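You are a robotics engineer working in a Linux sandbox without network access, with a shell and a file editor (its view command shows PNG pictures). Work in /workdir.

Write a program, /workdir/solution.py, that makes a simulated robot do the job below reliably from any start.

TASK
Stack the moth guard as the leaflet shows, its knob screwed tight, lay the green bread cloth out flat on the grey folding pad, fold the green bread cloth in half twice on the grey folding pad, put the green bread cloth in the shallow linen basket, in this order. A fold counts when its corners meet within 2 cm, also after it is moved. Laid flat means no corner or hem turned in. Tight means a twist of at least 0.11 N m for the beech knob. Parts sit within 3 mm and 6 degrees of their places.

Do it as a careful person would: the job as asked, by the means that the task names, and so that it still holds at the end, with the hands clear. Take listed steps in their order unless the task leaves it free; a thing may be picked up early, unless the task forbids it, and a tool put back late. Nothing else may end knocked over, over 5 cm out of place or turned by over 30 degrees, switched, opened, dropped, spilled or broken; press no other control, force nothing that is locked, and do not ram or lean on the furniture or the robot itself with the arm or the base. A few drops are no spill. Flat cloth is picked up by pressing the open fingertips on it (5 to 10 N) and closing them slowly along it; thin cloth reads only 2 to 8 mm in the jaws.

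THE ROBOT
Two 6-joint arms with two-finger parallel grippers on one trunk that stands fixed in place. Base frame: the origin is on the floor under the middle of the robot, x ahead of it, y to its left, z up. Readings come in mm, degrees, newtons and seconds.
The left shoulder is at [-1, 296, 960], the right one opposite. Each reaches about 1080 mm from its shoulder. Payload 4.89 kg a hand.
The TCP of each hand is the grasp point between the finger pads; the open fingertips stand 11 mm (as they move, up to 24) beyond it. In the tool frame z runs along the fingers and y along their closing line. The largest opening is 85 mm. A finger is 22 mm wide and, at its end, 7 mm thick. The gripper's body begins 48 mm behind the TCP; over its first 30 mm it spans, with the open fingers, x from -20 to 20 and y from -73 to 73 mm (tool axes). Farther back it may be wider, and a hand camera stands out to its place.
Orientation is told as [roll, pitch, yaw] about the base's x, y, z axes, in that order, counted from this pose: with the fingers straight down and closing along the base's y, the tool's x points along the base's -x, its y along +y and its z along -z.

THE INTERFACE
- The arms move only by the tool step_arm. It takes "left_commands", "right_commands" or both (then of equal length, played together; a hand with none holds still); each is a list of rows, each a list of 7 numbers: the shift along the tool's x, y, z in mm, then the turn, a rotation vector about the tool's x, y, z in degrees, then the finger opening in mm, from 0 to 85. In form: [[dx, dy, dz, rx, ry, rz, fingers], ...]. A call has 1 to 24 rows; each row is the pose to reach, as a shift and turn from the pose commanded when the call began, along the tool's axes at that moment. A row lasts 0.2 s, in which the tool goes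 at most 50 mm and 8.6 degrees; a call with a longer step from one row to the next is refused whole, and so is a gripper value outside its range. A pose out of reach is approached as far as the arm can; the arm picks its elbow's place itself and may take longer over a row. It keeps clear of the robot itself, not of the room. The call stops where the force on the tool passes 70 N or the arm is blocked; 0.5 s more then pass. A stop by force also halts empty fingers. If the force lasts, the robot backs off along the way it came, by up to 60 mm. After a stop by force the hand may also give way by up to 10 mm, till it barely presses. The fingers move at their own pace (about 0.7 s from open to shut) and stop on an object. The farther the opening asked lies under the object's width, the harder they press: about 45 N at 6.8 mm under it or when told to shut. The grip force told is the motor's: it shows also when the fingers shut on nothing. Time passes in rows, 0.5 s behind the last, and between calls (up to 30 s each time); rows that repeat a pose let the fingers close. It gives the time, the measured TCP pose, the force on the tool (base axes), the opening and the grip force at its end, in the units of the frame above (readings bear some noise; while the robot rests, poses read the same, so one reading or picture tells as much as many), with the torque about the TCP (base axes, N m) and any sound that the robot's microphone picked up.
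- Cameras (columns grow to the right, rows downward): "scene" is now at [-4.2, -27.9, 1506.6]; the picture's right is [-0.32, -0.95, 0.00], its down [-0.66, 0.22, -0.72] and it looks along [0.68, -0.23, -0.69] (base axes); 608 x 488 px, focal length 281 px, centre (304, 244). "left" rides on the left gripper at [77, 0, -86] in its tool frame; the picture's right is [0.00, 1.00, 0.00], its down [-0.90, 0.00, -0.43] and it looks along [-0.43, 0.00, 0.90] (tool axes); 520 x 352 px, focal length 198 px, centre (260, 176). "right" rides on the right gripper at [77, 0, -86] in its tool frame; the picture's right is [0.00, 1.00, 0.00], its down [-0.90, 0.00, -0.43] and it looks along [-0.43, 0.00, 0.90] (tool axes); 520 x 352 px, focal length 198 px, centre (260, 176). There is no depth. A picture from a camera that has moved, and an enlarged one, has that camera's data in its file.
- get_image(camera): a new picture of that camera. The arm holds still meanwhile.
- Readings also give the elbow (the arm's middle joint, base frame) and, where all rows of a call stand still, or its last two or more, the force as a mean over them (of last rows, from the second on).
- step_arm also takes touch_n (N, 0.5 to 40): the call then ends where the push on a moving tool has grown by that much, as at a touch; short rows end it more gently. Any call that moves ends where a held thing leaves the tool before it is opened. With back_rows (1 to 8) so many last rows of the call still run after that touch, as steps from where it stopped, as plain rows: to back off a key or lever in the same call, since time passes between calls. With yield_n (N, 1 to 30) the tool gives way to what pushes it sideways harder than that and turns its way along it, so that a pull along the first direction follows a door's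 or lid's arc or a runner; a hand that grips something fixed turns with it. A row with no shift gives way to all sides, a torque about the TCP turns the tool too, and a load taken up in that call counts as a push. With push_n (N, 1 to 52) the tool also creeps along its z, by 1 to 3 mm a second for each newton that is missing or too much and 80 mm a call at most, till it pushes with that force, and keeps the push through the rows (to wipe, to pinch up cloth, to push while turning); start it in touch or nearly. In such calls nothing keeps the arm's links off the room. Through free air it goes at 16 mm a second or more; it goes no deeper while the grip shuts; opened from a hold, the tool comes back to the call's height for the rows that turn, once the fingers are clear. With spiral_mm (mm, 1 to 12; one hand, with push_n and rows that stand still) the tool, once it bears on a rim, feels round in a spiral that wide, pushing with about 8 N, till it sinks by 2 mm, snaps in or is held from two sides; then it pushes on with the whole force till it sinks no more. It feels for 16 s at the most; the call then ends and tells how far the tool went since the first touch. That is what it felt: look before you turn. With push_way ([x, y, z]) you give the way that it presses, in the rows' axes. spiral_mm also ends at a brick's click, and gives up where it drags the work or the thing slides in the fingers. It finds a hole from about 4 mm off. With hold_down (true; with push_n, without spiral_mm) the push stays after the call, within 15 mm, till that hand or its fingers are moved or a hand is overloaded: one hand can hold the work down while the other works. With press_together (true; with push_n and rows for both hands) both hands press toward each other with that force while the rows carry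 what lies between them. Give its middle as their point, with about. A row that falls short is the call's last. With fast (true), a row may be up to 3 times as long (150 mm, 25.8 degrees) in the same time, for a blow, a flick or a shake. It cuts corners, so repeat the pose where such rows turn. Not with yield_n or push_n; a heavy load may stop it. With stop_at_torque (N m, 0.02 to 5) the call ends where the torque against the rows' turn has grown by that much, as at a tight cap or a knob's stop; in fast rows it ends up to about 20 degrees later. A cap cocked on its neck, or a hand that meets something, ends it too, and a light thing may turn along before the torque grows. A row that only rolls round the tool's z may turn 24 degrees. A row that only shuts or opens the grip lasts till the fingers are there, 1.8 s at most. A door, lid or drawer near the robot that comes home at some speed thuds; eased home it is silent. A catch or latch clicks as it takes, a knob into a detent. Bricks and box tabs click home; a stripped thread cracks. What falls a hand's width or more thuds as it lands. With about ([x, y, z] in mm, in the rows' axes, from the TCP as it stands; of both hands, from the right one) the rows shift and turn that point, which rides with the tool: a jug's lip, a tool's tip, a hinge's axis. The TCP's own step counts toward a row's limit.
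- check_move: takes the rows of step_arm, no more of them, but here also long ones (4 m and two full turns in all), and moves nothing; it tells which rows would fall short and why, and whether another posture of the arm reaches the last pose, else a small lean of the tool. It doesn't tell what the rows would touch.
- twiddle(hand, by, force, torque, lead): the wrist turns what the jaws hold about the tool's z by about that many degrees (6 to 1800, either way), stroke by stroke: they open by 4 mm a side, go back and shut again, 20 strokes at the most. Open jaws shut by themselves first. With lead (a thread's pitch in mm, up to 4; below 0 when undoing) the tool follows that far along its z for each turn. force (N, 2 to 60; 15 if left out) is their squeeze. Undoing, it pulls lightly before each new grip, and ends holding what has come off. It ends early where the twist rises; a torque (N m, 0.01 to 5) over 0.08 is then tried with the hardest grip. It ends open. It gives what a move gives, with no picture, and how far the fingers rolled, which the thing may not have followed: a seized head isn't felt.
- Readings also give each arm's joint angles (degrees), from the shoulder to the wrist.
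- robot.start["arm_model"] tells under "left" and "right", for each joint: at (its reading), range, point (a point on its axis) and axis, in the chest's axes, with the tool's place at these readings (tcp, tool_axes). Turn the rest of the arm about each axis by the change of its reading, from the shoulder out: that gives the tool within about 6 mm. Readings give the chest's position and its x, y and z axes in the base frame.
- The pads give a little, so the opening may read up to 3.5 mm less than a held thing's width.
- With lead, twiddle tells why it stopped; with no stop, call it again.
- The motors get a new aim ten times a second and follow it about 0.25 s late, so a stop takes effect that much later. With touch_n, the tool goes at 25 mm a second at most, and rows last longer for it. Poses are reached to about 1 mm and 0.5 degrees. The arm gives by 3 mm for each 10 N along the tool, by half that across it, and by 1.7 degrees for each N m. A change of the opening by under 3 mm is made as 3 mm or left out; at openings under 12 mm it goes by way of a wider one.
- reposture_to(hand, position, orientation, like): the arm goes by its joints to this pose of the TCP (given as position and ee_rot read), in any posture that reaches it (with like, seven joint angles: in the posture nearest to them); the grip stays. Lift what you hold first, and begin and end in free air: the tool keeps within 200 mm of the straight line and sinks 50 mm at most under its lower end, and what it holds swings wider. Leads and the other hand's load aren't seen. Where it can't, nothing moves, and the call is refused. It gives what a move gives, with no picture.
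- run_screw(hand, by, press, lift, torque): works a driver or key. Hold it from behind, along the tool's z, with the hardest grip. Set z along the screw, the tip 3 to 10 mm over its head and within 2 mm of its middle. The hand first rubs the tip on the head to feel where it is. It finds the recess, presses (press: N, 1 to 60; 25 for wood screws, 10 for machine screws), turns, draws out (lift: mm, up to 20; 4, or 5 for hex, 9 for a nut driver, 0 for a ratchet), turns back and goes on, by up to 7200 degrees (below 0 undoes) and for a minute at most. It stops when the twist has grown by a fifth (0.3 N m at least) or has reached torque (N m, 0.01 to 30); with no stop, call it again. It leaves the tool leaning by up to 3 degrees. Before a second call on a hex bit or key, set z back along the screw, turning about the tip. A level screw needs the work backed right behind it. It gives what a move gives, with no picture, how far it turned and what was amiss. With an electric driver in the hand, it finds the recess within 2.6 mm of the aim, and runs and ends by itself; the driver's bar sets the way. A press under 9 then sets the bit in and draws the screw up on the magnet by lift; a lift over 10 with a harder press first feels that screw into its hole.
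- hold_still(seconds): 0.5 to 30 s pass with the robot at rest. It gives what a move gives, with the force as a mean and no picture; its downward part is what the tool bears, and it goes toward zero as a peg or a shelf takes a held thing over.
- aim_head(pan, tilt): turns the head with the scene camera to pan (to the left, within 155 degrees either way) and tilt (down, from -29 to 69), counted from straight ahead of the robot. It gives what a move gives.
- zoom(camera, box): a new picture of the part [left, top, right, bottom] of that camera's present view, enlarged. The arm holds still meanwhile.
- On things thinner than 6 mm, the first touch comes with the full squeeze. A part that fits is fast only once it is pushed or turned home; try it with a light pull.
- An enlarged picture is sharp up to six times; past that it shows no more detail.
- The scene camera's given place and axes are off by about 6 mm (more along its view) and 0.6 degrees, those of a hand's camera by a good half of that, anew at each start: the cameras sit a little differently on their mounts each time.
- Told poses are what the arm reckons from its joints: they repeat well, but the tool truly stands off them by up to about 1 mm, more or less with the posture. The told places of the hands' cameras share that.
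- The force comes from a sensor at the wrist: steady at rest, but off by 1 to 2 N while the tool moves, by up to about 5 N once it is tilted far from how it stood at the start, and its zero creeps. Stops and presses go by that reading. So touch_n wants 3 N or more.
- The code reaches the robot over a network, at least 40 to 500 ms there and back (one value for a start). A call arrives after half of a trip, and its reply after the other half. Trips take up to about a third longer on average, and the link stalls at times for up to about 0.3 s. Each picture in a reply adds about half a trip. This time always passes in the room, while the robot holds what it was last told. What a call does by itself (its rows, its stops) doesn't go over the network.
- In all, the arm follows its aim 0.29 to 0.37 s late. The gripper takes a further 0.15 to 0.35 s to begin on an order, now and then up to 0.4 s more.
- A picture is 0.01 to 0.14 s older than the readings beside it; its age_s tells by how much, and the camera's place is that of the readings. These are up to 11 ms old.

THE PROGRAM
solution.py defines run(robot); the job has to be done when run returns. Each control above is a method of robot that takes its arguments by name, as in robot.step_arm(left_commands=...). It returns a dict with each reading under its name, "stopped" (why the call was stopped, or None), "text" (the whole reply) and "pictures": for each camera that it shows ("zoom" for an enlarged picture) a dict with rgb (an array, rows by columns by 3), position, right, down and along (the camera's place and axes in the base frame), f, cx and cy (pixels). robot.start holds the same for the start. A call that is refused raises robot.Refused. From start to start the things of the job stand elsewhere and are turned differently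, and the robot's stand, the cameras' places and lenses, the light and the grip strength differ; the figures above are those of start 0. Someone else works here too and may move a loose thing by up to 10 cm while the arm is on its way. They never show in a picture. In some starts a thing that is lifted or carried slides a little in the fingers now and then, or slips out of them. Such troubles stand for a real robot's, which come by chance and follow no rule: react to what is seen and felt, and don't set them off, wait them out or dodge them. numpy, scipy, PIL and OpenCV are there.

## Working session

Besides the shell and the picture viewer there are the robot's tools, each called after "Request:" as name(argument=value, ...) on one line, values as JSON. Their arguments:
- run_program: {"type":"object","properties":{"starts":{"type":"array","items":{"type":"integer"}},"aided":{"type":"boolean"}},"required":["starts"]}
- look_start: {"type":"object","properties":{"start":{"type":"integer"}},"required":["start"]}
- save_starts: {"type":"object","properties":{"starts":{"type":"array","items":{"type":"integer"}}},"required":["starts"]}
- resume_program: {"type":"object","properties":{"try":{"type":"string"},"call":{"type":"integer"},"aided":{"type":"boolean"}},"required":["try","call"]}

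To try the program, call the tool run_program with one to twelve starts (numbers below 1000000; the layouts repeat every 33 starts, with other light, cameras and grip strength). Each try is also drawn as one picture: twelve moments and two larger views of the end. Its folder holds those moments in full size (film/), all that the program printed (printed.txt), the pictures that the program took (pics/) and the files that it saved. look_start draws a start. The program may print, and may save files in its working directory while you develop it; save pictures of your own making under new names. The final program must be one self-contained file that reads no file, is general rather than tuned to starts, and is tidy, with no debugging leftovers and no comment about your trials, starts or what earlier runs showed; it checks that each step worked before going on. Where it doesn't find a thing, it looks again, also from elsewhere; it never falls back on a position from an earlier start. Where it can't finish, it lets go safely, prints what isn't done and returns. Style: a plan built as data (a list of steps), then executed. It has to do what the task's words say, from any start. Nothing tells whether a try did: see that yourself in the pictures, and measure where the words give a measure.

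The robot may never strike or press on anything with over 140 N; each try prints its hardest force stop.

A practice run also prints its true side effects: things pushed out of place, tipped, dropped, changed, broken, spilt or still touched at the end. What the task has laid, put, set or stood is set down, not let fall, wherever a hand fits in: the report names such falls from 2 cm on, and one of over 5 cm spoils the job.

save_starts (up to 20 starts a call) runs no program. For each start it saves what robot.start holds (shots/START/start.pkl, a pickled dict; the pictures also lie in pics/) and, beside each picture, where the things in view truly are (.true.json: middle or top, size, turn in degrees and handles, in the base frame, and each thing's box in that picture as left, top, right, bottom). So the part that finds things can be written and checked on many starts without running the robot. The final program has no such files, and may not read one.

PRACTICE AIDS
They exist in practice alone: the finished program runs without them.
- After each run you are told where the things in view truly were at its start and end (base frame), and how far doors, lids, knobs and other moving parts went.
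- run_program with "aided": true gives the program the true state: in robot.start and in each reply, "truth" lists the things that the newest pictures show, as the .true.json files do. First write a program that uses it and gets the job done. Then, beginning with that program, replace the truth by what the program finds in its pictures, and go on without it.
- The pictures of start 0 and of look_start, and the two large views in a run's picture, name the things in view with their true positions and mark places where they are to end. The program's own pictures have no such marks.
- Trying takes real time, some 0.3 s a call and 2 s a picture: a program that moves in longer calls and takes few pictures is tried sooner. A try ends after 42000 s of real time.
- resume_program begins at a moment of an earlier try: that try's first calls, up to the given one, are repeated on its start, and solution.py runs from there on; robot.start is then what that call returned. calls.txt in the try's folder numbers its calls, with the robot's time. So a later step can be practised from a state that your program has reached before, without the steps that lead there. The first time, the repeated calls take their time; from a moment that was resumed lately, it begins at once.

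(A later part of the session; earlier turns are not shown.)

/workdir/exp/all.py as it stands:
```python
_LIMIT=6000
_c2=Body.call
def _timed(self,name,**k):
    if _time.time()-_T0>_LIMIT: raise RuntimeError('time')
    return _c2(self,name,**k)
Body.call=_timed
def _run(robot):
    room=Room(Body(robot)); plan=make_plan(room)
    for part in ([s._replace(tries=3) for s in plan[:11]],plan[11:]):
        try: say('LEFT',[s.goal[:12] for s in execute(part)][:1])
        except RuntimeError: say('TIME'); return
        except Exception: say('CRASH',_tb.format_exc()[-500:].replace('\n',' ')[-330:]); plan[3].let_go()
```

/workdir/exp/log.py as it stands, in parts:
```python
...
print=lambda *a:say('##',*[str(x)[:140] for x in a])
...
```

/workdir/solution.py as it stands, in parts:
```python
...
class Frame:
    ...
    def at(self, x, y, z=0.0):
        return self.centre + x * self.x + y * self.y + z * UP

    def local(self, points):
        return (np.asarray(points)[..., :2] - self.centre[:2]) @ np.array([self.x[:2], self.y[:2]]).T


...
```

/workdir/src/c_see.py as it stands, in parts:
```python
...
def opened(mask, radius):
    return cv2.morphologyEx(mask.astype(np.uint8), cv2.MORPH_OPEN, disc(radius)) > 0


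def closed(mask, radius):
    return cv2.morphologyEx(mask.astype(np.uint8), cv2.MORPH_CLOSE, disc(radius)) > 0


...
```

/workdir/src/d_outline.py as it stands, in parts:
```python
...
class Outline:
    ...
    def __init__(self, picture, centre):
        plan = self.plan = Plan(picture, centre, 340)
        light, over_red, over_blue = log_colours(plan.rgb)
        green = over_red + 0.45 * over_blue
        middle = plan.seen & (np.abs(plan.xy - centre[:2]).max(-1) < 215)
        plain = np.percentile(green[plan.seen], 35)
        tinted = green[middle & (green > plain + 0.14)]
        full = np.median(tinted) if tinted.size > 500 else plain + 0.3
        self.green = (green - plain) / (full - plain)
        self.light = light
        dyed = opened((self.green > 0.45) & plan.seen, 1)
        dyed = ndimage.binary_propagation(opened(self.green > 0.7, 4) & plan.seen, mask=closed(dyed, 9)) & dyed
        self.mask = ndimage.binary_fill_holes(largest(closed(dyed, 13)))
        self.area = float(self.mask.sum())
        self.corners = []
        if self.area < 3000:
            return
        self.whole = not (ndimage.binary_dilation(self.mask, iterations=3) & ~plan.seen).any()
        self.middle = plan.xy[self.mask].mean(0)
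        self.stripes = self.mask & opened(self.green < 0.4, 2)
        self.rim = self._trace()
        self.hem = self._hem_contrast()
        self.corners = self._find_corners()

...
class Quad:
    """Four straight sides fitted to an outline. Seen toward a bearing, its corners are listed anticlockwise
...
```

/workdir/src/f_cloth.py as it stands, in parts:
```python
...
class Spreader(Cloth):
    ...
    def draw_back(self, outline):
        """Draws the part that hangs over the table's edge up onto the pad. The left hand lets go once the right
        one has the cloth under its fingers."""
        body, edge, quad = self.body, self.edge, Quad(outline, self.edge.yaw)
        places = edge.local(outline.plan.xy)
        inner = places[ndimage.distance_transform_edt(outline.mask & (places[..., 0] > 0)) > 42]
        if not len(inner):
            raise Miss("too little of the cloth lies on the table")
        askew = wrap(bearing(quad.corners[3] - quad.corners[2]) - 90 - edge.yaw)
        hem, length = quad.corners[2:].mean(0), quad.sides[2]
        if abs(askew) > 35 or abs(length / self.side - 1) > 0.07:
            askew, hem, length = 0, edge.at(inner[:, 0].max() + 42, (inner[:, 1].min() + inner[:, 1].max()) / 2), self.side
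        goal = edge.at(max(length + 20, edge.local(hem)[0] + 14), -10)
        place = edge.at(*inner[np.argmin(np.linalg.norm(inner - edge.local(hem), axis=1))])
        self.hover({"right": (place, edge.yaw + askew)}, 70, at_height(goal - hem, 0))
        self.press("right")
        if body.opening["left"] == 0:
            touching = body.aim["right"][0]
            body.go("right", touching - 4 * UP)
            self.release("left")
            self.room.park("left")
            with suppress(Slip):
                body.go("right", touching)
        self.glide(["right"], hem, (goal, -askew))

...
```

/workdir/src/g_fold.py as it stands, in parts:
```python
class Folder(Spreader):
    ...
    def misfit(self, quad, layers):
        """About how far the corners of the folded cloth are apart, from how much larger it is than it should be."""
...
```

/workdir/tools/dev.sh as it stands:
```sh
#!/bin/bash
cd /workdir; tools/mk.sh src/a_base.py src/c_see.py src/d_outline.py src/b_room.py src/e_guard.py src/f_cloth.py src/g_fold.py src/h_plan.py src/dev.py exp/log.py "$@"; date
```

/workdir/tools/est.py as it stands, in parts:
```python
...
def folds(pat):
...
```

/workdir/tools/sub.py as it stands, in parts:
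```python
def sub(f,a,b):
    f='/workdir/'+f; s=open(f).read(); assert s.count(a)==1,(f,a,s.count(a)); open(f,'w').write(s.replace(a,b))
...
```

View /workdir/view/a.png

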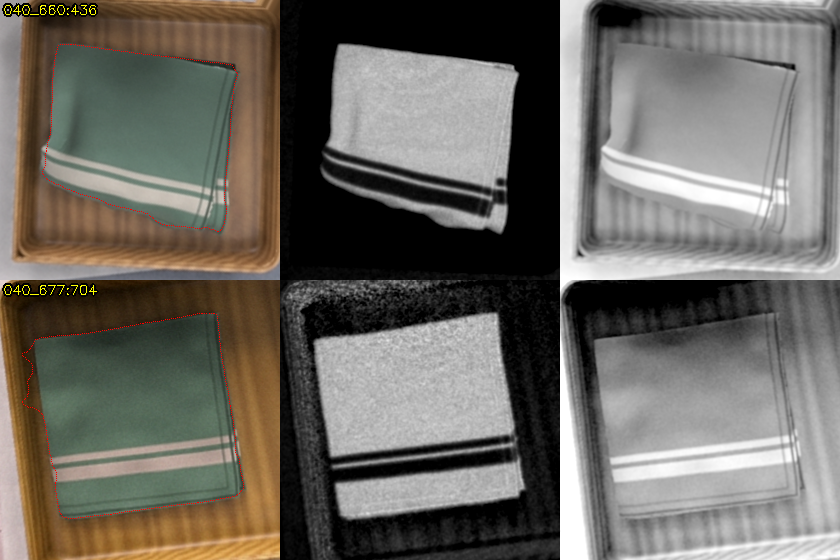

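```bash
cd /workdir && cat tools/sub.py && python3 - <<'E'
import sys; sys.path.insert(0,'tools')
from sub import *
sub('src/d_outline.py','''        dyed = opened((self.green > 0.45) & plan.seen, 1)
        dyed = ndimage.binary_propagation(opened(self.green > 0.7, 4) & plan.seen, mask=closed(dyed, 9)) & dyed
''','''        core = opened(self.green > 0.7, 4) & plan.seen
        yellow = over_red < (np.median(over_red[core]) - 0.35 if core.any() else 0)
        dyed = opened((self.green > 0.45) & ~yellow & plan.seen, 1)
        dyed = ndimage.binary_propagation(core, mask=closed(dyed, 9)) & dyed
''')
E
python3 tools/est.py 040
```

```text
def sub(f,a,b):
    f='/workdir/'+f; s=open(f).read(); assert s.count(a)==1,(f,a,s.count(a)); open(f,'w').write(s.replace(a,b))
def cut(f,a,b,new):
    f='/workdir/'+f; s=open(f).read(); i=s.index(a); j=s.index(b,i+1) if b else len(s); open(f,'w').write(s[:i]+new+s[j:])
(2, False) 4:12 5:5 5:6 5:10 6:6 7:9 7:10 8:4 8:11 8:23 9:9 9:10 9:12 10:351 11:8 11:9 11:10 12:10 12:11 12:14 13:10 14:10 14:179 14:249 16:7 16:8 18:10 18:11 18:35 30:340
(4, False) 8:9 9:7 9:8 10:5 10:8 10:10 10:13 10:14 14:12 14:14 14:16 14:17 15:14 15:15 15:20 17:16 17:18 22:22 22:28 22:29 27:18 28:22 28:23
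(4, True) 9:9 10:7 11:9 12:11 13:12 14:19 15:9 19:19 21:13 35:40 57:86
```

```bash
cd /workdir && cat > /tmp/b.py <<'E'
import sys; sys.path.insert(0,'tools')
from est import *
for name,k,B,F,o,true in folds('040'):
    if k==4:
        q=Quad(o,F.edge.yaw); w,d=F.sizes[4]; print(name,'B' if B else ' ',round(true),round(F.misfit(q,k)),(q.sides-[w,d,w,d]).round(),q.blunt.round(),round(q.ragged))
E
python3 /tmp/b.py
```

```text
040_660:400   10 14 [ 6.  0. -2.  3.] [10.  8.  6.  4.] 4
040_660:406   10 13 [ 6.  0. -2.  3.] [10.  9.  6.  4.] 5
040_660:415   10 10 [-1.  3.  4.  0.] [5. 3. 9. 9.] 4
040_660:436 B 57 86 [-43.  -1. -10.   5.] [5. 5. 3. 4.] 5
040_662:439   15 15 [5. 6. 0. 4.] [ 5. 10.  5.  2.] 4
040_662:445   15 14 [5. 5. 0. 4.] [ 5. 10.  5.  2.] 4
040_662:454   14 16 [1. 5. 4. 7.] [4. 2. 4. 8.] 3
040_662:475 B 13 12 [-3.  1.  2.  5.] [4. 2. 1. 7.] 3
040_664:442   8 9 [-1.  2.  3.  3.] [5. 5. 5. 4.] 4
040_664:448   8 9 [-2.  3.  4.  3.] [5. 4. 4. 4.] 4
040_664:457   9 8 [ 2.  2. -1.  3.] [5. 4. 4. 6.] 4
040_664:478 B 11 9 [-0.  2.  0.  4.] [6. 2. 2. 8.] 3
040_665:710   28 22 [8. 7. 1. 2.] [ 5. 15.  2.  3.] 10
040_665:716   28 23 [9. 7. 1. 3.] [ 5. 15.  2.  2.] 10
040_665:725   27 18 [1. 4. 7. 4.] [ 2.  2.  4. 18.] 9
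040_665:746 B 21 13 [ 1.  5. -3.  6.] [3. 2. 2. 5.] 3
040_671:475   10 8 [ 3.  0. -1.  3.] [5. 6. 5. 4.] 3
040_671:481   10 8 [ 4.  1. -2.  2.] [6. 6. 5. 4.] 3
040_671:490   10 5 [0. 3. 1. 1.] [5. 3. 4. 5.] 4
040_671:511 B 9 9 [-3.  0.  0.  3.] [5. 3. 3. 7.] 3
040_672:392   9 8 [ 3.  1. -1.  3.] [6. 7. 5. 4.] 4
040_672:398   9 8 [ 3.  1. -0.  3.] [6. 7. 6. 4.] 4
040_672:407   9 8 [0. 3. 3. 0.] [5. 4. 5. 7.] 5
040_672:428 B 10 7 [-2.  1. -0.  3.] [4. 3. 3. 3.] 4
040_677:668   17 16 [3. 5. 3. 7.] [3. 7. 2. 2.] 4
040_677:674   17 16 [3. 5. 2. 7.] [4. 8. 2. 2.] 4
040_677:683   17 18 [5. 8. 2. 6.] [3. 3. 1. 6.] 3
040_677:704 B 14 19 [0. 8. 5. 7.] [5. 4. 3. 7.] 3
040_677:946   14 14 [7. 1. 0. 2.] [7. 8. 6. 4.] 4
040_677:952   14 14 [7. 1. 0. 2.] [7. 9. 7. 4.] 4
040_677:961   14 12 [2. 2. 6. 2.] [5. 4. 7. 8.] 4
040_677:982 B 15 9 [1. 3. 4. 2.] [5. 4. 2. 9.] 5
040_684:457   22 28 [ 9. 11.  3.  4.] [ 7. 16.  2.  5.] 9
040_684:463   22 29 [ 9. 11.  3.  5.] [ 6. 16.  1.  5.] 10
040_684:472   22 22 [ 4.  5.  3. 10.] [ 3.  4.  5. 16.] 9
040_684:493 B 35 40 [-11.   1.  -4.  16.] [ 2.  2. 12.  4.] 17
040_684:798   14 17 [-2.  8.  3.  5.] [3. 7. 2. 3.] 3
040_684:804   14 17 [-1.  8.  3.  5.] [3. 6. 3. 3.] 3
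040_684:813   15 20 [ 4.  4. -2.  9.] [3. 2. 2. 6.] 4
040_684:834 B 19 19 [ 0.  5. -2.  9.] [5. 2. 2. 7.] 4
040_691:416   9 7 [2. 1. 0. 3.] [5. 4. 6. 4.] 6
040_691:422   9 7 [2. 0. 0. 3.] [5. 3. 6. 4.] 5
040_691:431   10 8 [1. 4. 0. 0.] [7. 3. 4. 2.] 4
040_691:452 B 12 11 [-5. -0.  1.  3.] [9. 2. 3. 4.] 5
```

```bash
cd /workdir && python3 - <<'E'
import sys; sys.path.insert(0,'tools')
from sub import *
sub('src/f_cloth.py','goal = edge.at(max(length + 20, edge.local(hem)[0] + 14), -10)','goal = edge.at(np.clip(edge.local(hem)[0] + 14, length + 20, length + 30), -10)')
E
grep -n "yellow" src/d_outline.py; tools/dev.sh exp/all.py && python3 -m pyflakes solution.py | grep -v "redefinition" | head
```

```text
29:        yellow = over_red < (np.median(over_red[core]) - 0.35 if core.any() else 0)
30:        dyed = opened((self.green > 0.45) & ~yellow & plan.seen, 1)
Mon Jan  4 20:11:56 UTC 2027
python3.13: No module named pyflakes
```

Request:
run_program(starts=[693,695,697,700,702,705,706,710,713,717,718,723], aided=true)

```text
start 693: the program ran to its end; ended at 2081 s after 839 calls; force stops 0; side effects: lc cloth is still touched; picture: runs/041_start693/film.png
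truly, at the start (base frame, mm): moth guard foot middle [761.0, -116.0, 822.0], turned -96.0 degrees; cedar ring middle [662.0, 85.0, 754.0], turned 116.0 degrees; lavender capsule middle [777.0, -36.0, 761.0], turned -61.0 degrees; cedar ring middle [609.0, -9.0, 754.0], turned -119.0 degrees; lavender capsule middle [892.0, 15.0, 761.0], turned -96.0 degrees; cedar ring middle [741.0, 32.0, 757.0], turned -96.0 degrees; lavender capsule middle [906.0, -80.0, 761.0], turned -84.0 degrees; cedar ring middle [674.0, -121.0, 757.0], turned 64.0 degrees; beech knob middle [835.0, -121.0, 763.0], turned -119.0 degrees; green bread cloth middle [778.0, -380.0, 767.0], its own corners [[874.0, -388.0, 757.0], [796.0, -459.0, 743.0], [716.0, -422.0, 754.0], [815.0, -299.0, 773.0]], 22% lying open; basket top [708.0, -753.0, 747.0], turned -87.0 degrees
truly, at the end (base frame, mm): moth guard foot middle [762.0, -117.0, 822.0], turned -96.0 degrees; cedar ring middle [762.0, -117.0, 841.0], turned 124.0 degrees; lavender capsule middle [762.0, -117.0, 790.0], turned -45.0 degrees; cedar ring middle [762.0, -117.0, 807.0], turned -114.0 degrees; lavender capsule middle [762.0, -118.0, 824.0], turned -106.0 degrees; cedar ring middle [762.0, -116.0, 773.0], turned -110.0 degrees; lavender capsule middle [762.0, -117.0, 858.0], turned -84.0 degrees; cedar ring middle [761.0, -117.0, 876.0], turned 50.0 degrees; beech knob middle [762.0, -117.0, 894.0], turned 67.0 degrees; green bread cloth middle [661.0, -360.0, 1200.0], its own corners [[647.0, -337.0, 1102.0], [709.0, -403.0, 969.0], [672.0, -304.0, 1133.0], [662.0, -338.0, 1391.0]], 14% lying open; grey folding pad top [775.0, -399.0, 742.0], turned -96.0 degrees; moth guard leaflet middle [1061.0, -401.0, 875.0], turned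 -111.0 degrees; shallow linen basket middle [708.0, -753.0, 764.0], turned -87.0 degrees; moth guard board middle [768.0, -51.0, 746.0], turned -96.0 degrees

start 695: the program ran to its end; ended at 2245 s after 1040 calls; force stops 0; side effects: lc cloth is still touched; picture: runs/041_start695/film.png
truly, at the start (base frame, mm): moth guard foot middle [757.0, -121.0, 828.0], turned -97.0 degrees; cedar ring middle [661.0, 95.0, 756.0], turned -42.0 degrees; lavender capsule middle [757.0, -31.0, 763.0], turned 110.0 degrees; cedar ring middle [687.0, -37.0, 759.0], turned 77.0 degrees; lavender capsule middle [888.0, 20.0, 763.0], turned -97.0 degrees; cedar ring middle [740.0, 38.0, 759.0], turned -97.0 degrees; lavender capsule middle [879.0, -60.0, 763.0], turned -97.0 degrees; cedar ring middle [640.0, -157.0, 759.0], turned 170.0 degrees; beech knob middle [865.0, -139.0, 765.0], turned -97.0 degrees; green bread cloth middle [723.0, -377.0, 768.0], its own corners [[824.0, -370.0, 745.0], [741.0, -442.0, 744.0], [617.0, -384.0, 744.0], [751.0, -319.0, 774.0]], 22% lying open; basket top [654.0, -794.0, 748.0], turned -97.0 degrees; shallow linen basket middle [654.0, -794.0, 765.0], turned -97.0 degrees
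truly, at the end (base frame, mm): moth guard foot middle [764.0, -116.0, 828.0], turned -97.0 degrees; lavender capsule middle [764.0, -116.0, 794.0], turned 94.0 degrees; lavender capsule middle [895.0, 25.0, 763.0], turned -97.0 degrees; cedar ring middle [764.0, -117.0, 812.0], turned -108.0 degrees; lavender capsule middle [764.0, -116.0, 831.0], turned -99.0 degrees; cedar ring middle [764.0, -116.0, 775.0], turned 88.0 degrees; beech knob middle [615.0, -200.0, 758.0], turned 171.0 degrees; green bread cloth middle [585.0, -409.0, 744.0], its own corners [[464.0, -212.0, 762.0], [449.0, -535.0, 698.0], [701.0, -635.0, 744.0], [798.0, -285.0, 746.0]], 83% lying open; grey folding pad top [770.0, -399.0, 743.0], turned -97.0 degrees; basket top [654.0, -794.0, 748.0], turned -97.0 degrees; shallow linen basket middle [654.0, -794.0, 765.0], turned -97.0 degrees; moth guard board middle [772.0, -46.0, 748.0], turned -97.0 degrees

start 697: the program ran to its end; ended at 1163 s after 513 calls; force stops 0; side effects: none; picture: runs/041_start697/film.png
truly, at the start (base frame, mm): moth guard foot middle [772.0, -105.0, 817.0], turned -92.0 degrees; cedar ring middle [672.0, 94.0, 744.0], turned -104.0 degrees; lavender capsule middle [875.0, -54.0, 752.0], turned -66.0 degrees; cedar ring middle [655.0, 0.0, 747.0], turned -96.0 degrees; lavender capsule middle [872.0, 41.0, 752.0], turned -92.0 degrees; cedar ring middle [740.0, 43.0, 747.0], turned -92.0 degrees; lavender capsule middle [752.0, -28.0, 752.0], turned 37.0 degrees; cedar ring middle [625.0, -135.0, 747.0], turned -109.0 degrees; beech knob middle [908.0, -115.0, 753.0], turned -15.0 degrees; green bread cloth middle [829.0, -358.0, 760.0], its own corners [[917.0, -319.0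, 734.0], [850.0, -423.0, 732.0], [738.0, -404.0, 732.0], [838.0, -268.0, 780.0]], 21% lying open; grey folding pad top [813.0, -378.0, 731.0], turned -89.0 degrees; basket top [766.0, -743.0, 737.0], turned -85.0 degrees; shallow linen basket middle [766.0, -743.0, 755.0], turned -85.0 degrees
truly, at the end (base frame, mm): moth guard foot middle [771.0, -103.0, 817.0], turned -91.0 degrees; cedar ring middle [771.0, -104.0, 876.0], turned -134.0 degrees; lavender capsule middle [771.0, -103.0, 857.0], turned -65.0 degrees; cedar ring middle [771.0, -103.0, 838.0], turned -104.0 degrees; lavender capsule middle [771.0, -103.0, 820.0], turned -86.0 degrees; cedar ring middle [771.0, -103.0, 764.0], turned -91.0 degrees; lavender capsule middle [771.0, -102.0, 783.0], turned 48.0 degrees; cedar ring middle [771.0, -103.0, 801.0], turned -113.0 degrees; beech knob middle [771.0, -103.0, 896.0], turned -140.0 degrees; green bread cloth middle [747.0, -746.0, 740.0], its own corners [[830.0, -652.0, 739.0], [823.0, -653.0, 737.0], [825.0, -652.0, 744.0], [831.0, -656.0, 741.0]], 26% lying open; grey folding pad top [813.0, -378.0, 731.0], turned -89.0 degrees; basket top [766.0, -743.0, 737.0], turned -85.0 degrees

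start 700: the program ran to its end; ended at 2079 s after 896 calls; force stops 0; side effects: lc cloth is still touched; picture: runs/041_start700/film.png
truly, at the start (base frame, mm): moth guard foot middle [791.0, 8.0, 815.0], turned -89.0 degrees; cedar ring middle [640.0, 204.0, 747.0], turned 149.0 degrees; lavender capsule middle [831.0, 162.0, 753.0], turned -89.0 degrees; cedar ring middle [681.0, 121.0, 749.0], turned -171.0 degrees; lavender capsule middle [909.0, 163.0, 753.0], turned -89.0 degrees; cedar ring middle [751.0, 161.0, 749.0], turned -89.0 degrees; lavender capsule middle [875.0, 45.0, 753.0], turned -161.0 degrees; cedar ring middle [709.0, 39.0, 749.0], turned -127.0 degrees; beech knob middle [932.0, -16.0, 755.0], turned 100.0 degrees; green bread cloth middle [772.0, -239.0, 761.0], its own corners [[860.0, -210.0, 745.0], [788.0, -309.0, 735.0], [683.0, -284.0, 735.0], [781.0, -189.0, 763.0]], 19% lying open; grey folding pad top [839.0, -267.0, 734.0], turned -89.0 degrees; basket top [781.0, -648.0, 739.0], turned -89.0 degrees; shallow linen basket middle [781.0, -648.0, 758.0], turned -89.0 degrees; moth guard board middle [790.0, 77.0, 738.0], turned -89.0 degrees
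truly, at the end (base frame, mm): moth guard foot middle [799.0, 5.0, 815.0], turned -91.0 degrees; cedar ring middle [798.0, 5.0, 800.0], turned 124.0 degrees; cedar ring middle [799.0, 5.0, 835.0], turned -174.0 degrees; lavender capsule middle [799.0, 6.0, 853.0], turned -95.0 degrees; cedar ring middle [799.0, 5.0, 871.0], turned -91.0 degrees; lavender capsule middle [798.0, 5.0, 818.0], turned -158.0 degrees; cedar ring middle [799.0, 5.0, 765.0], turned -123.0 degrees; beech knob middle [799.0, 5.0, 890.0], turned 20.0 degrees; green bread cloth middle [743.0, -279.0, 749.0], its own corners [[641.0, -98.0, 735.0], [697.0, -99.0, 819.0], [700.0, -454.0, 819.0], [646.0, -458.0, 743.0]], 52% lying open; grey folding pad top [839.0, -267.0, 734.0], turned -89.0 degrees; shallow linen basket middle [781.0, -648.0, 758.0], turned -89.0 degrees; moth guard board middle [799.0, 75.0, 738.0], turned -91.0 degrees; moth guard leaflet middle [1107.0, -318.0, 867.0], turned -92.0 degrees

start 702: the program ran to its end; ended at 1291 s after 559 calls; force stops 0; side effects: none; picture: runs/041_start702/film.png
truly, at the start (base frame, mm): moth guard foot middle [792.0, -109.0, 822.0], turned -89.0 degrees; cedar ring middle [641.0, 54.0, 756.0], turned 32.0 degrees; lavender capsule middle [828.0, -32.0, 761.0], turned 127.0 degrees; cedar ring middle [640.0, -63.0, 755.0], turned -90.0 degrees; lavender capsule middle [866.0, 33.0, 761.0], turned 94.0 degrees; cedar ring middle [754.0, 36.0, 757.0], turned -89.0 degrees; lavender capsule middle [904.0, -37.0, 761.0], turned -89.0 degrees; cedar ring middle [663.0, -151.0, 757.0], turned -8.0 degrees; beech knob middle [859.0, -135.0, 762.0], turned 144.0 degrees; green bread cloth middle [794.0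, -384.0, 765.0], its own corners [[900.0, -348.0, 742.0], [817.0, -451.0, 742.0], [707.0, -426.0, 751.0], [827.0, -350.0, 767.0]], 22% lying open; grey folding pad top [802.0, -391.0, 741.0], turned -94.0 degrees; basket top [800.0, -755.0, 747.0], turned -98.0 degrees; moth guard board middle [791.0, -43.0, 746.0], turned -89.0 degrees
truly, at the end (base frame, mm): moth guard foot middle [791.0, -108.0, 822.0], turned -89.0 degrees; cedar ring middle [791.0, -108.0, 842.0], turned -15.0 degrees; lavender capsule middle [790.0, -108.0, 790.0], turned 122.0 degrees; cedar ring middle [790.0, -108.0, 807.0], turned -123.0 degrees; lavender capsule middle [790.0, -109.0, 825.0], turned 90.0 degrees; cedar ring middle [791.0, -108.0, 877.0], turned -95.0 degrees; lavender capsule middle [791.0, -108.0, 860.0], turned -105.0 degrees; cedar ring middle [791.0, -108.0, 772.0], turned -3.0 degrees; beech knob middle [791.0, -108.0, 896.0], turned 157.0 degrees; green bread cloth middle [784.0, -752.0, 751.0], its own corners [[881.0, -676.0, 761.0], [885.0, -677.0, 754.0], [882.0, -682.0, 749.0], [873.0, -677.0, 748.0]], 26% lying open; grey folding pad top [802.0, -391.0, 741.0], turned -94.0 degrees; basket top [800.0, -755.0, 747.0], turned -98.0 degrees

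start 705: the program ran to its end; ended at 972 s after 424 calls; force stops 0; side effects: none; picture: runs/041_start705/film.png
truly, at the start (base frame, mm): moth guard foot middle [800.0, 90.0, 821.0], turned 15.0 degrees; cedar ring middle [627.0, 226.0, 758.0], turned -84.0 degrees; lavender capsule middle [785.0, 207.0, 762.0], turned -174.0 degrees; cedar ring middle [634.0, 146.0, 758.0], turned -84.0 degrees; lavender capsule middle [860.0, 249.0, 762.0], turned -84.0 degrees; cedar ring middle [706.0, 234.0, 758.0], turned -84.0 degrees; lavender capsule middle [897.0, 163.0, 762.0], turned -91.0 degrees; cedar ring middle [597.0, 65.0, 755.0], turned -109.0 degrees; beech knob middle [887.0, 79.0, 763.0], turned 101.0 degrees; green bread cloth middle [745.0, -182.0, 772.0], its own corners [[836.0, -133.0, 749.0], [761.0, -247.0, 744.0], [649.0, -241.0, 744.0], [786.0, -118.0, 767.0]], 20% lying open; grey folding pad top [826.0, -188.0, 743.0], turned -84.0 degrees; basket top [805.0, -564.0, 748.0], turned -88.0 degrees; moth guard board middle [751.0, 157.0, 747.0], turned -84.0 degrees
truly, at the end (base frame, mm): moth guard foot middle [800.0, 89.0, 821.0], turned 15.0 degrees; cedar ring middle [800.0, 88.0, 840.0], turned -94.0 degrees; lavender capsule middle [800.0, 88.0, 790.0], turned -163.0 degrees; cedar ring middle [800.0, 89.0, 873.0], turned -80.0 degrees; lavender capsule middle [800.0, 88.0, 823.0], turned -94.0 degrees; cedar ring middle [800.0, 89.0, 773.0], turned -89.0 degrees; lavender capsule middle [800.0, 88.0, 857.0], turned -95.0 degrees; cedar ring middle [801.0, 89.0, 806.0], turned -135.0 degrees; beech knob middle [800.0, 89.0, 892.0], turned 110.0 degrees; green bread cloth middle [787.0, -565.0, 752.0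], its own corners [[874.0, -478.0, 753.0], [870.0, -478.0, 755.0], [867.0, -472.0, 749.0], [872.0, -474.0, 750.0]], 26% lying open; grey folding pad top [826.0, -188.0, 743.0], turned -84.0 degrees; basket top [805.0, -564.0, 748.0], turned -88.0 degrees

start 706: the program ran to its end; ended at 989 s after 451 calls; force stops 0; side effects: none; picture: runs/041_start706/film.png
truly, at the start (base frame, mm): moth guard foot middle [784.0, -60.0, 827.0], turned -85.0 degrees; cedar ring middle [644.0, 95.0, 754.0], turned -72.0 degrees; lavender capsule middle [811.0, 87.0, 758.0], turned -139.0 degrees; cedar ring middle [624.0, 1.0, 752.0], turned -102.0 degrees; lavender capsule middle [907.0, 109.0, 758.0], turned 1.0 degrees; cedar ring middle [734.0, 90.0, 754.0], turned -85.0 degrees; lavender capsule middle [890.0, 25.0, 758.0], turned -85.0 degrees; cedar ring middle [701.0, -74.0, 754.0], turned -150.0 degrees; beech knob middle [892.0, -55.0, 760.0], turned -85.0 degrees; green bread cloth middle [874.0, -309.0, 762.0], its own corners [[961.0, -269.0, 741.0], [915.0, -359.0, 738.0], [772.0, -381.0, 738.0], [871.0, -215.0, 781.0]], 23% lying open; grey folding pad top [854.0, -330.0, 738.0], turned -85.0 degrees; basket top [812.0, -706.0, 743.0], turned -92.0 degrees; moth guard board middle [778.0, 10.0, 742.0], turned -85.0 degrees; shallow linen basket middle [812.0, -706.0, 762.0], turned -92.0 degrees
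truly, at the end (base frame, mm): moth guard foot middle [785.0, -61.0, 827.0], turned -86.0 degrees; cedar ring middle [784.0, -60.0, 849.0], turned -113.0 degrees; lavender capsule middle [785.0, -60.0, 791.0], turned -152.0 degrees; cedar ring middle [784.0, -61.0, 810.0], turned -123.0 degrees; lavender capsule middle [784.0, -61.0, 868.0], turned -41.0 degrees; cedar ring middle [784.0, -61.0, 887.0], turned -96.0 degrees; lavender capsule middle [785.0, -61.0, 829.0], turned -87.0 degrees; cedar ring middle [785.0, -60.0, 771.0], turned -152.0 degrees; beech knob middle [785.0, -61.0, 908.0], turned 115.0 degrees; green bread cloth middle [797.0, -706.0, 747.0], its own corners [[886.0, -618.0, 748.0], [891.0, -627.0, 748.0], [890.0, -627.0, 746.0], [882.0, -624.0, 745.0]], 27% lying open; grey folding pad top [854.0, -330.0, 738.0], turned -85.0 degrees; basket top [810.0, -706.0, 743.0], turned -91.0 degrees

start 710: the program ran to its end; ended at 1530 s after 654 calls; force stops 0; side effects: none; picture: runs/041_start710/film.png
truly, at the start (base frame, mm): moth guard foot middle [770.0, -103.0, 823.0], turned -6.0 degrees; cedar ring middle [651.0, 76.0, 755.0], turned -152.0 degrees; lavender capsule middle [796.0, 20.0, 759.0], turned -6.0 degrees; cedar ring middle [611.0, -5.0, 755.0], turned -111.0 degrees; lavender capsule middle [899.0, 32.0, 759.0], turned -83.0 degrees; cedar ring middle [725.0, 43.0, 755.0], turned -94.0 degrees; lavender capsule middle [900.0, -50.0, 759.0], turned 134.0 degrees; cedar ring middle [623.0, -132.0, 755.0], turned -85.0 degrees; beech knob middle [863.0, -116.0, 760.0], turned -94.0 degrees; green bread cloth middle [792.0, -359.0, 767.0], its own corners [[892.0, -344.0, 743.0], [805.0, -443.0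, 739.0], [688.0, -416.0, 739.0], [830.0, -233.0, 762.0]], 20% lying open; grey folding pad top [778.0, -385.0, 738.0], turned -94.0 degrees; basket top [696.0, -762.0, 744.0], turned -97.0 degrees; shallow linen basket middle [696.0, -762.0, 763.0], turned -97.0 degrees; moth guard board middle [756.0, -38.0, 743.0], turned -94.0 degrees
truly, at the end (base frame, mm): moth guard foot middle [769.0, -103.0, 823.0], turned -5.0 degrees; cedar ring middle [769.0, -103.0, 881.0], turned 166.0 degrees; lavender capsule middle [769.0, -102.0, 789.0], turned 1.0 degrees; cedar ring middle [769.0, -102.0, 807.0], turned -112.0 degrees; lavender capsule middle [770.0, -102.0, 826.0], turned -126.0 degrees; cedar ring middle [770.0, -103.0, 771.0], turned -113.0 degrees; lavender capsule middle [769.0, -103.0, 862.0], turned 128.0 degrees; cedar ring middle [769.0, -103.0, 844.0], turned -80.0 degrees; beech knob middle [769.0, -103.0, 900.0], turned -109.0 degrees; green bread cloth middle [669.0, -376.0, 742.0], its own corners [[756.0, -295.0, 748.0], [766.0, -308.0, 744.0], [767.0, -297.0, 741.0], [765.0, -299.0, 740.0]], 27% lying open; grey folding pad top [778.0, -385.0, 738.0], turned -94.0 degrees; basket top [696.0, -762.0, 744.0], turned -97.0 degrees

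start 713: the program ran to its end; ended at 1407 s after 700 calls; force stops 0; side effects: none; picture: runs/041_start713/film.png
truly, at the start (base frame, mm): moth guard foot middle [766.0, -74.0, 823.0], turned -105.0 degrees; cedar ring middle [639.0, 140.0, 750.0], turned -162.0 degrees; lavender capsule middle [880.0, 41.0, 758.0], turned 80.0 degrees; cedar ring middle [643.0, 6.0, 754.0], turned -96.0 degrees; lavender capsule middle [795.0, 15.0, 758.0], turned -105.0 degrees; cedar ring middle [732.0, 76.0, 754.0], turned -96.0 degrees; lavender capsule middle [878.0, -16.0, 758.0], turned -96.0 degrees; cedar ring middle [634.0, -74.0, 754.0], turned -96.0 degrees; beech knob middle [865.0, -90.0, 759.0], turned -96.0 degrees; green bread cloth middle [721.0, -346.0, 764.0], its own corners [[837.0, -345.0, 739.0], [741.0, -418.0, 739.0], [617.0, -387.0, 739.0], [781.0, -233.0, 739.0]], 23% lying open; grey folding pad top [767.0, -355.0, 738.0], turned -96.0 degrees; basket top [691.0, -764.0, 743.0], turned -104.0 degrees; moth guard board middle [761.0, -7.0, 742.0], turned -96.0 degrees
truly, at the end (base frame, mm): moth guard foot middle [766.0, -72.0, 823.0], turned -106.0 degrees; cedar ring middle [765.0, -73.0, 844.0], turned 169.0 degrees; lavender capsule middle [765.0, -73.0, 863.0], turned 79.0 degrees; cedar ring middle [765.0, -73.0, 881.0], turned -107.0 degrees; lavender capsule middle [765.0, -72.0, 789.0], turned -91.0 degrees; cedar ring middle [766.0, -73.0, 770.0], turned -87.0 degrees; lavender capsule middle [765.0, -72.0, 826.0], turned -92.0 degrees; cedar ring middle [765.0, -72.0, 807.0], turned -92.0 degrees; beech knob middle [766.0, -72.0, 901.0], turned -171.0 degrees; green bread cloth middle [675.0, -763.0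, 747.0], its own corners [[778.0, -697.0, 749.0], [785.0, -709.0, 748.0], [781.0, -703.0, 745.0], [775.0, -701.0, 743.0]], 27% lying open; grey folding pad top [767.0, -355.0, 738.0], turned -96.0 degrees; basket top [691.0, -764.0, 743.0], turned -104.0 degrees

start 717: the program ran to its end; ended at 943 s after 456 calls; force stops 0; side effects: none; picture: runs/041_start717/film.png
truly, at the start (base frame, mm): moth guard foot middle [768.0, 97.0, 828.0], turned 138.0 degrees; cedar ring middle [649.0, 255.0, 759.0], turned -11.0 degrees; lavender capsule middle [814.0, 250.0, 763.0], turned -84.0 degrees; cedar ring middle [670.0, 151.0, 759.0], turned -84.0 degrees; lavender capsule middle [878.0, 247.0, 763.0], turned 43.0 degrees; cedar ring middle [738.0, 187.0, 759.0], turned 73.0 degrees; lavender capsule middle [939.0, 147.0, 761.0], turned -46.0 degrees; cedar ring middle [663.0, 33.0, 759.0], turned -54.0 degrees; beech knob middle [872.0, 90.0, 764.0], turned -109.0 degrees; green bread cloth middle [831.0, -159.0, 770.0], its own corners [[913.0, -140.0, 757.0], [854.0, -225.0, 744.0], [730.0, -217.0, 744.0], [853.0, -86.0, 781.0]], 19% lying open; basket top [874.0, -539.0, 748.0], turned -75.0 degrees; shallow linen basket middle [874.0, -539.0, 767.0], turned -75.0 degrees; moth guard board middle [783.0, 162.0, 747.0], turned -84.0 degrees
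truly, at the end (base frame, mm): moth guard foot middle [768.0, 97.0, 828.0], turned 138.0 degrees; cedar ring middle [767.0, 97.0, 812.0], turned -98.0 degrees; lavender capsule middle [767.0, 97.0, 793.0], turned -84.0 degrees; cedar ring middle [768.0, 97.0, 885.0], turned -89.0 degrees; lavender capsule middle [768.0, 97.0, 830.0], turned 24.0 degrees; cedar ring middle [769.0, 97.0, 775.0], turned 58.0 degrees; lavender capsule middle [768.0, 97.0, 867.0], turned -28.0 degrees; cedar ring middle [767.0, 97.0, 849.0], turned -57.0 degrees; beech knob middle [768.0, 97.0, 905.0], turned 172.0 degrees; green bread cloth middle [861.0, -547.0, 752.0], its own corners [[929.0, -445.0, 755.0], [923.0, -444.0, 756.0], [921.0, -445.0, 749.0], [930.0, -443.0, 751.0]], 27% lying open; grey folding pad top [863.0, -177.0, 743.0], turned -84.0 degrees; basket top [874.0, -539.0, 748.0], turned -75.0 degrees

start 718: the program ran to its end; ended at 953 s after 451 calls; force stops 0; side effects: none; picture: runs/041_start718/film.png
truly, at the start (base frame, mm): moth guard foot middle [793.0, 6.0, 820.0], turned -89.0 degrees; cedar ring middle [831.0, 196.0, 754.0], turned -41.0 degrees; lavender capsule middle [840.0, 95.0, 761.0], turned 40.0 degrees; cedar ring middle [649.0, 86.0, 757.0], turned 17.0 degrees; lavender capsule middle [911.0, 155.0, 761.0], turned -89.0 degrees; cedar ring middle [752.0, 152.0, 757.0], turned -89.0 degrees; lavender capsule middle [922.0, 66.0, 761.0], turned 47.0 degrees; cedar ring middle [647.0, -29.0, 757.0], turned 71.0 degrees; beech knob middle [857.0, -10.0, 762.0], turned 4.0 degrees; green bread cloth middle [769.0, -265.0, 762.0], its own corners [[884.0, -232.0, 742.0], [810.0, -339.0, 742.0], [665.0, -250.0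, 742.0], [785.0, -112.0, 743.0]], 30% lying open; grey folding pad top [844.0, -272.0, 741.0], turned -89.0 degrees; basket top [806.0, -679.0, 746.0], turned -92.0 degrees; moth guard board middle [792.0, 72.0, 746.0], turned -89.0 degrees
truly, at the end (base frame, mm): moth guard foot middle [794.0, 4.0, 820.0], turned -89.0 degrees; cedar ring middle [795.0, 4.0, 873.0], turned -28.0 degrees; lavender capsule middle [795.0, 4.0, 789.0], turned 47.0 degrees; cedar ring middle [795.0, 4.0, 839.0], turned 18.0 degrees; lavender capsule middle [795.0, 4.0, 822.0], turned -93.0 degrees; cedar ring middle [795.0, 4.0, 772.0], turned -94.0 degrees; lavender capsule middle [795.0, 4.0, 856.0], turned 46.0 degrees; cedar ring middle [795.0, 4.0, 805.0], turned 89.0 degrees; beech knob middle [794.0, 4.0, 891.0], turned -174.0 degrees; green bread cloth middle [793.0, -679.0, 750.0], its own corners [[889.0, -600.0, 753.0], [887.0, -609.0, 753.0], [878.0, -595.0, 747.0], [886.0, -595.0, 749.0]], 26% lying open; grey folding pad top [844.0, -272.0, 741.0], turned -89.0 degrees; basket top [806.0, -679.0, 746.0], turned -92.0 degrees

start 723: the program ran to its end; ended at 1902 s after 841 calls; force stops 0; side effects: lc cloth is still touched; picture: runs/041_start723/film.png
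truly, at the start (base frame, mm): moth guard foot middle [775.0, -22.0, 830.0], turned -86.0 degrees; cedar ring middle [609.0, 154.0, 757.0], turned 93.0 degrees; lavender capsule middle [803.0, 134.0, 763.0], turned -86.0 degrees; cedar ring middle [634.0, 30.0, 759.0], turned 72.0 degrees; lavender capsule middle [731.0, 102.0, 763.0], turned 112.0 degrees; cedar ring middle [809.0, 68.0, 759.0], turned -101.0 degrees; lavender capsule middle [917.0, 40.0, 763.0], turned -14.0 degrees; cedar ring middle [625.0, -73.0, 758.0], turned -65.0 degrees; beech knob middle [846.0, -29.0, 765.0], turned -122.0 degrees; green bread cloth middle [843.0, -274.0, 764.0], its own corners [[965.0, -253.0, 746.0], [904.0, -337.0, 744.0], [721.0, -299.0, 744.0], [861.0, -133.0, 744.0]], 32% lying open; grey folding pad top [853.0, -297.0, 743.0], turned -83.0 degrees; basket top [811.0, -690.0, 749.0], turned -83.0 degrees; moth guard board middle [770.0, 47.0, 748.0], turned -86.0 degrees
truly, at the end (base frame, mm): moth guard foot middle [774.0, -21.0, 830.0], turned -87.0 degrees; cedar ring middle [775.0, -21.0, 890.0], turned 124.0 degrees; lavender capsule middle [774.0, -21.0, 833.0], turned -124.0 degrees; cedar ring middle [774.0, -22.0, 852.0], turned 68.0 degrees; lavender capsule middle [774.0, -22.0, 795.0], turned 142.0 degrees; cedar ring middle [774.0, -22.0, 776.0], turned -102.0 degrees; lavender capsule middle [775.0, -21.0, 871.0], turned -30.0 degrees; cedar ring middle [774.0, -21.0, 814.0], turned -71.0 degrees; beech knob middle [774.0, -21.0, 911.0], turned -63.0 degrees; green bread cloth middle [725.0, -278.0, 1202.0], its own corners [[858.0, -269.0, 1122.0], [641.0, -274.0, 976.0], [712.0, -321.0, 1141.0], [736.0, -266.0, 1389.0]], 14% lying open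; grey folding pad top [853.0, -297.0, 743.0], turned -83.0 degrees; basket top [811.0, -690.0, 749.0], turned -83.0 degrees
```

```bash
cd /workdir; cat tools/cl.py | head -30; python3 tools/cl.py 041 | cut -c1-2500
```

```text
import sys,glob,re
# compact cloth log of a run
for d in sorted(glob.glob(f'runs/{sys.argv[1]}*')):
    o=[]; L=open(d+'/log.txt').read().split('\n')
    for i,l in enumerate(L):
        m=re.match(r'\[ *\d+\|(\d+)\|\d+s\] *(.*)',l)
        if not m: continue
        n,t=m[1],m[2].split()
        if t[0]=='str': o.append('s'+'/'.join([t[1]]+[x.split('/')[1] for x in t[2:]]))
        elif t[0]=='cover' and float(t[1])<=.3: o[-1]+='x'
        elif t[0]=='hem' and t[1]=='True': o.append('H')
        elif t[0]=='smooth': o.append('w')
        elif t[0]=='open' and len(t)>1 and not t[1].startswith(('0.1','0.2','0.3')): o.append(f'o@{n}')
        elif t[0]=='FLAT' and not o[-1:]==['F']: o.append('F')
        elif t[0]=='FOLD':
            tr=L[i+1].split('true')[1].split()[0] if 'true' in L[i+1] else ''
            k=f'{t[1]}:{t[3]}={tr}'
            if not o or not o[-1].startswith(k[:2]) or float(t[3])>19: o.append(k+f'@{n}')
        elif t[0]=='##' and o: o.append('#')
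    print(d.split('start')[1],' '.join(o))
693 s519/8/19 s317/9/15 o@327 H s349/18/15 o@360 w o@367 s498/12/13 s313/12/20x s513/17/24 s326/18/16 s519/15/28 s314/16/17 F 2:6=[2,5]@564 4:14=19@601 4:20=53@637 # 2:359=[5,12]@642 # # s519/18/18 s277/16/16x s519/17/6 s318/17/28x s519/16/17 s328/15/31x s503/18/33 s299/17/22x
695 s519/14/11 s292/15/15 o@560 # s519/18/22 s320/18/46 o@697 H s348/17/20 F 2:9=[7,9]@761 2:36=[7,11]@773 # o@778 # o@783 s519/15/14 s325/16/3 s519/18/17 s302/18/39 o@989 s519/16/13 s329/16/54
697 s519/21/21 s328/20/38x s519/21/11 s301/20/12 o@401 w F 2:10=[2,16]@439 4:14=10@476
700 s519/14/17 s397/15/148x s517/18/14 s315/17/17 o@386 H s349/20/17 o@418 s508/16/21 s305/16/23 o@465 w F 2:10=[4,8]@502 4:16=16@539 4:20=14@575 # 2:176=[1,9]@584 # # # # s519/18/25 s304/16/12 o@792 H s351/19/18 o@824 s488/10/22 s316/10/19 F w F
702 s519/6/20 s293/5/37 o@329 s519/12/18 s329/13/53 F 2:17=[5,17]@467 # 2:10=[2,17]@497 4:14=20@522
705 s518/15/9 s336/14/16 F 2:7=[4,8]@350 4:7=8@387
706 s519/17/8 s292/16/17 F w F 2:13=[2,9]@377 4:12=13@414
710 s513/20/18 s287/19/17 o@353 s505/15/15 s275/16/10x s519/26/10 s313/25/32 o@442 H s354/17/20 o@475 w F 2:12=[9,12]@513 4:10=16@550 # 4:11=17@584 # 4:11=16@603 # 4:11=16@622 # 4:10=17@641 #
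713 s519/15/24 s303/15/24 o@332 s518/18/19 s324/17/37 F 2:10=[6,7]@436 4:11=25@473 4:26=66@509 # 2:185=[4,15]@518 # # s427/12/96 s295/11/22 F w F 2:11=[6,9]@626 4:11=15@663
717 s519/12/9 s316/13/8 F 2:12=[10,19]@382 4:15=14@419
718 s519/9/41 s311/8/42 F 2:9=[5,8]@377 4:9=12@414
723 s519/16/9 s350/17/86x s519/9/16 # s519/21/12 s314/20/32x s519/16/15 s332/19/65 F w F 2:6=[6,16]@543 2:22=[6,16]@555 # o@560 # o@581 # # # s519/13/13 s296/13/11
```

```bash
cd /workdir && for s in 693 695 700 702 710 713 723; do echo "== $s"; grep -E "##|CRASH|LEFT|TIME|shift" runs/041_start$s/log.txt | cut -c1-150 | sed 's/Could not//'; done; echo; for s in runs/041_*; do echo -n "${s: -3}: "; grep "\.clamp" $s/log.txt | sed 's/.*|\([0-9]*\)|.*clamp/\1/' | tr '\n' ' '; echo; done
```

```text
== 693
[ 223|76|155s] shift knob
[ 259|90|190s] shift ring -6.25
[ 380|133|283s] shift ring -82.31
[ 462|160|344s] shift sule 173.58
[1322|241|580s] LEFT []
[4471|637|1555s] ##  put the cloth in the basket: the corners of the cloth do not meet.
[4481|642|1568s] ##  fold the cloth in half again: the corners of the cloth do not meet.
[4488|647|1576s] ##  fold the cloth in half: the cloth does not lie flat.
[6005|839|2081s] TIME
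== 695
[  81|38|60s] ##  stack part 1, a cedar ring: the cedar ring has not come to rest on the stack.
[ 138|54|102s] shift ring 66.91
[ 255|99|190s] shift knob
[ 276|109|211s] shift knob
[ 296|119|234s] shift knob
[ 320|130|259s] shift knob 118.00 72
[ 345|140|286s] shift knob -162.00 72
[ 372|156|316s] shift knob
[ 400|167|343s] shift knob 118.00 72
[ 431|179|374s] shift knob 102.00 72
[ 455|190|401s] shift knob
[ 482|201|428s] shift knob 118.00 72
[ 525|220|478s] shift knob 94.00 72
[ 551|231|502s] shift knob 158.00 72
[ 577|241|529s] shift knob 86.00 72
[ 600|251|552s] shift knob -122.00 72
[ 626|261|578s] shift knob 70.00 72
[ 652|275|608s] ##  stand the knob clear of the growing stack: a hand did not reach its place.
[ 706|293|653s] shift ring -79.54
[ 728|304|671s] ##  stack part 3, a cedar ring: the cedar ring has turned in the jaws.
[ 779|323|711s] ##  stack part 3, a cedar ring: the cedar ring has turned in the jaws.
[ 928|378|820s] ##  stack part 5, a cedar ring: the cedar ring has turned in the jaws.
[ 984|395|854s] ##  stack part 5, a cedar ring: the cedar ring has turned in the jaws.
[1034|413|889s] ##  stack part 5, a cedar ring: the cedar ring has turned in the jaws.
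[1053|417|902s] LEFT ['stack part 5']
[2681|614|1315s] ##  lay the cloth out flat: stopped in row 15 (right hand): the held thing left the tool; the commanded pose is now the meas
[3844|773|1662s] ##  fold the cloth in half again: the corners of the cloth do not meet.
[3851|778|1670s] ##  fold the cloth in half: the cloth does not lie flat.
[6003|1040|2245s] TIME
== 700
[ 178|65|127s] ##  stand the knob clear of the growing stack: stopped in row 7 (left hand): the held thing left the tool; the commanded pose 
[ 219|79|165s] shift knob
[ 261|91|196s] shift knob 142.00 72
[ 283|101|218s] ##  stack part 3, a cedar ring: the cedar ring is not in the jaws.
[1385|253|579s] LEFT []
[3886|575|1345s] ##  put the cloth in the basket: the corners of the cloth do not meet.
[3899|584|1361s] ##  fold the cloth in half again: the corners of the cloth do not meet.
[3913|593|1377s] ##  fold the cloth in half: the cloth does not lie flat.
[4305|639|1483s] ##  lay the cloth out flat: the lowest corner of the cloth eludes the jaws.
[4676|679|1564s] ##  lay the cloth out flat: the cloth does not hang from the hand.
[6006|896|2079s] TIME
== 702
[  70|33|65s] shift ring 53.46
[ 199|79|163s] shift knob
[ 239|92|196s] shift ring 0.56
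[ 242|93|200s] ##  stack part 3, a cedar ring: a hand did not reach its place.
[ 377|140|301s] shift ring -31.93
[1226|236|549s] LEFT []
[3166|487|1125s] ##  fold the cloth in half again: the cloth has slipped from the jaws.
[3546|559|1291s] LEFT []
== 710
[ 199|69|139s] shift knob
[ 234|82|169s] shift ring -3.49
[ 302|110|231s] shift sule -165.48
[ 371|136|288s] shift ring 50.95
[ 448|163|347s] shift sule 175.86
[ 522|190|406s] shift ring -78.27
[1275|254|611s] LEFT []
[3594|577|1348s] ##  put the cloth in the basket: the crease has bunched up in the jaws.
[3669|596|1391s] ##  put the cloth in the basket: the crease has bunched up in the jaws.
[3746|615|1435s] ##  put the cloth in the basket: the crease has bunched up in the jaws.
[3831|634|1482s] ##  put the cloth in the basket: the crease has bunched up in the jaws.
[3909|653|1526s] ##  put the cloth in the basket: the crease has bunched up in the jaws.
[3912|654|1530s] LEFT ['put the clot']
== 713
[ 190|76|132s] shift knob
[ 314|123|217s] shift ring -76.42
[1151|228|450s] LEFT []
[3134|509|1029s] ##  put the cloth in the basket: the corners of the cloth do not meet.
[3144|518|1041s] ##  fold the cloth in half again: the corners of the cloth do not meet.
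[3155|527|1053s] ##  fold the cloth in half: the cloth does not lie flat.
[4104|700|1407s] LEFT []
== 723
[ 202|78|145s] shift knob
[ 228|89|168s] ##  stack part 3, a cedar ring: stopped in row 6 (left hand): the held thing left the tool; the commanded pose is now the meas
[ 269|105|208s] shift ring 37.72
[ 434|165|328s] ##  stack part 6, a lavender capsule: stopped in row 5 (left hand): the held thing left the tool; the commanded pose is now t
[ 492|180|367s] shift sule -174.68
[ 559|204|412s] ##  stack part 7, a cedar ring: stopped in row 9 (left hand): the held thing left the tool; the commanded pose is now the mea
[ 604|219|449s] shift ring -70.10
[1322|280|629s] LEFT []
[2401|385|879s] ##  lay the cloth out flat: the cloth has slipped from the jaws.
[3690|555|1272s] ##  fold the cloth in half again: the corners of the cloth do not meet.
[3697|560|1280s] ##  fold the cloth in half: the cloth does not lie flat.
[4389|648|1456s] ##  lay the cloth out flat: the lowest corner of the cloth eludes the jaws.
[4775|686|1532s] ##  lay the cloth out flat: the cloth does not hang from the hand.
[5227|726|1636s] ##  lay the cloth out flat: the lowest corner of the cloth eludes the jaws.
[6001|841|1902s] TIME

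693: 337 [1.8,2.1] 547 [1.8,2.4] 584 [2.4,2.8] 623 [6.3] 
695: 707 [1.6,2.4] 744 [1.6,2] 
697: 422 [1.5,1.5] 459 [2.4,3.5] 498 [5.5] 
700: 395 [2.7,2] 485 [1.6,1.6] 522 [2.3,3.1] 561 [5.1] 801 [1.6,2.7] 891 [2.7,2.7] 
702: 450 [1.7,1.7] 505 [2.4,3.1] 544 [5.5] 
705: 333 [1.9,1.9] 370 [2.8,3.7] 409 [6.5] 
706: 360 [1.6,2.3] 397 [3.2,2.8] 436 [5.3] 
710: 452 [1.6,3.7] 496 [1.6,1.6] 533 [2.3,2.8] 572 [8.1] 591 [8.1] 610 [7.6] 629 [8.1] 648 [8.5] 
713: 419 [2.1,2.5] 456 [2.9,2.9] 495 [6.5] 609 [2.1,2.1] 646 [2.9,3.6] 685 [5.5] 
717: 365 [2.1,2.1] 402 [2.8,3.9] 441 [6.4] 
718: 360 [1.5,2.1] 397 [2.5,2.9] 436 [5.1] 
723: 526 [2.1,2.4] 
```

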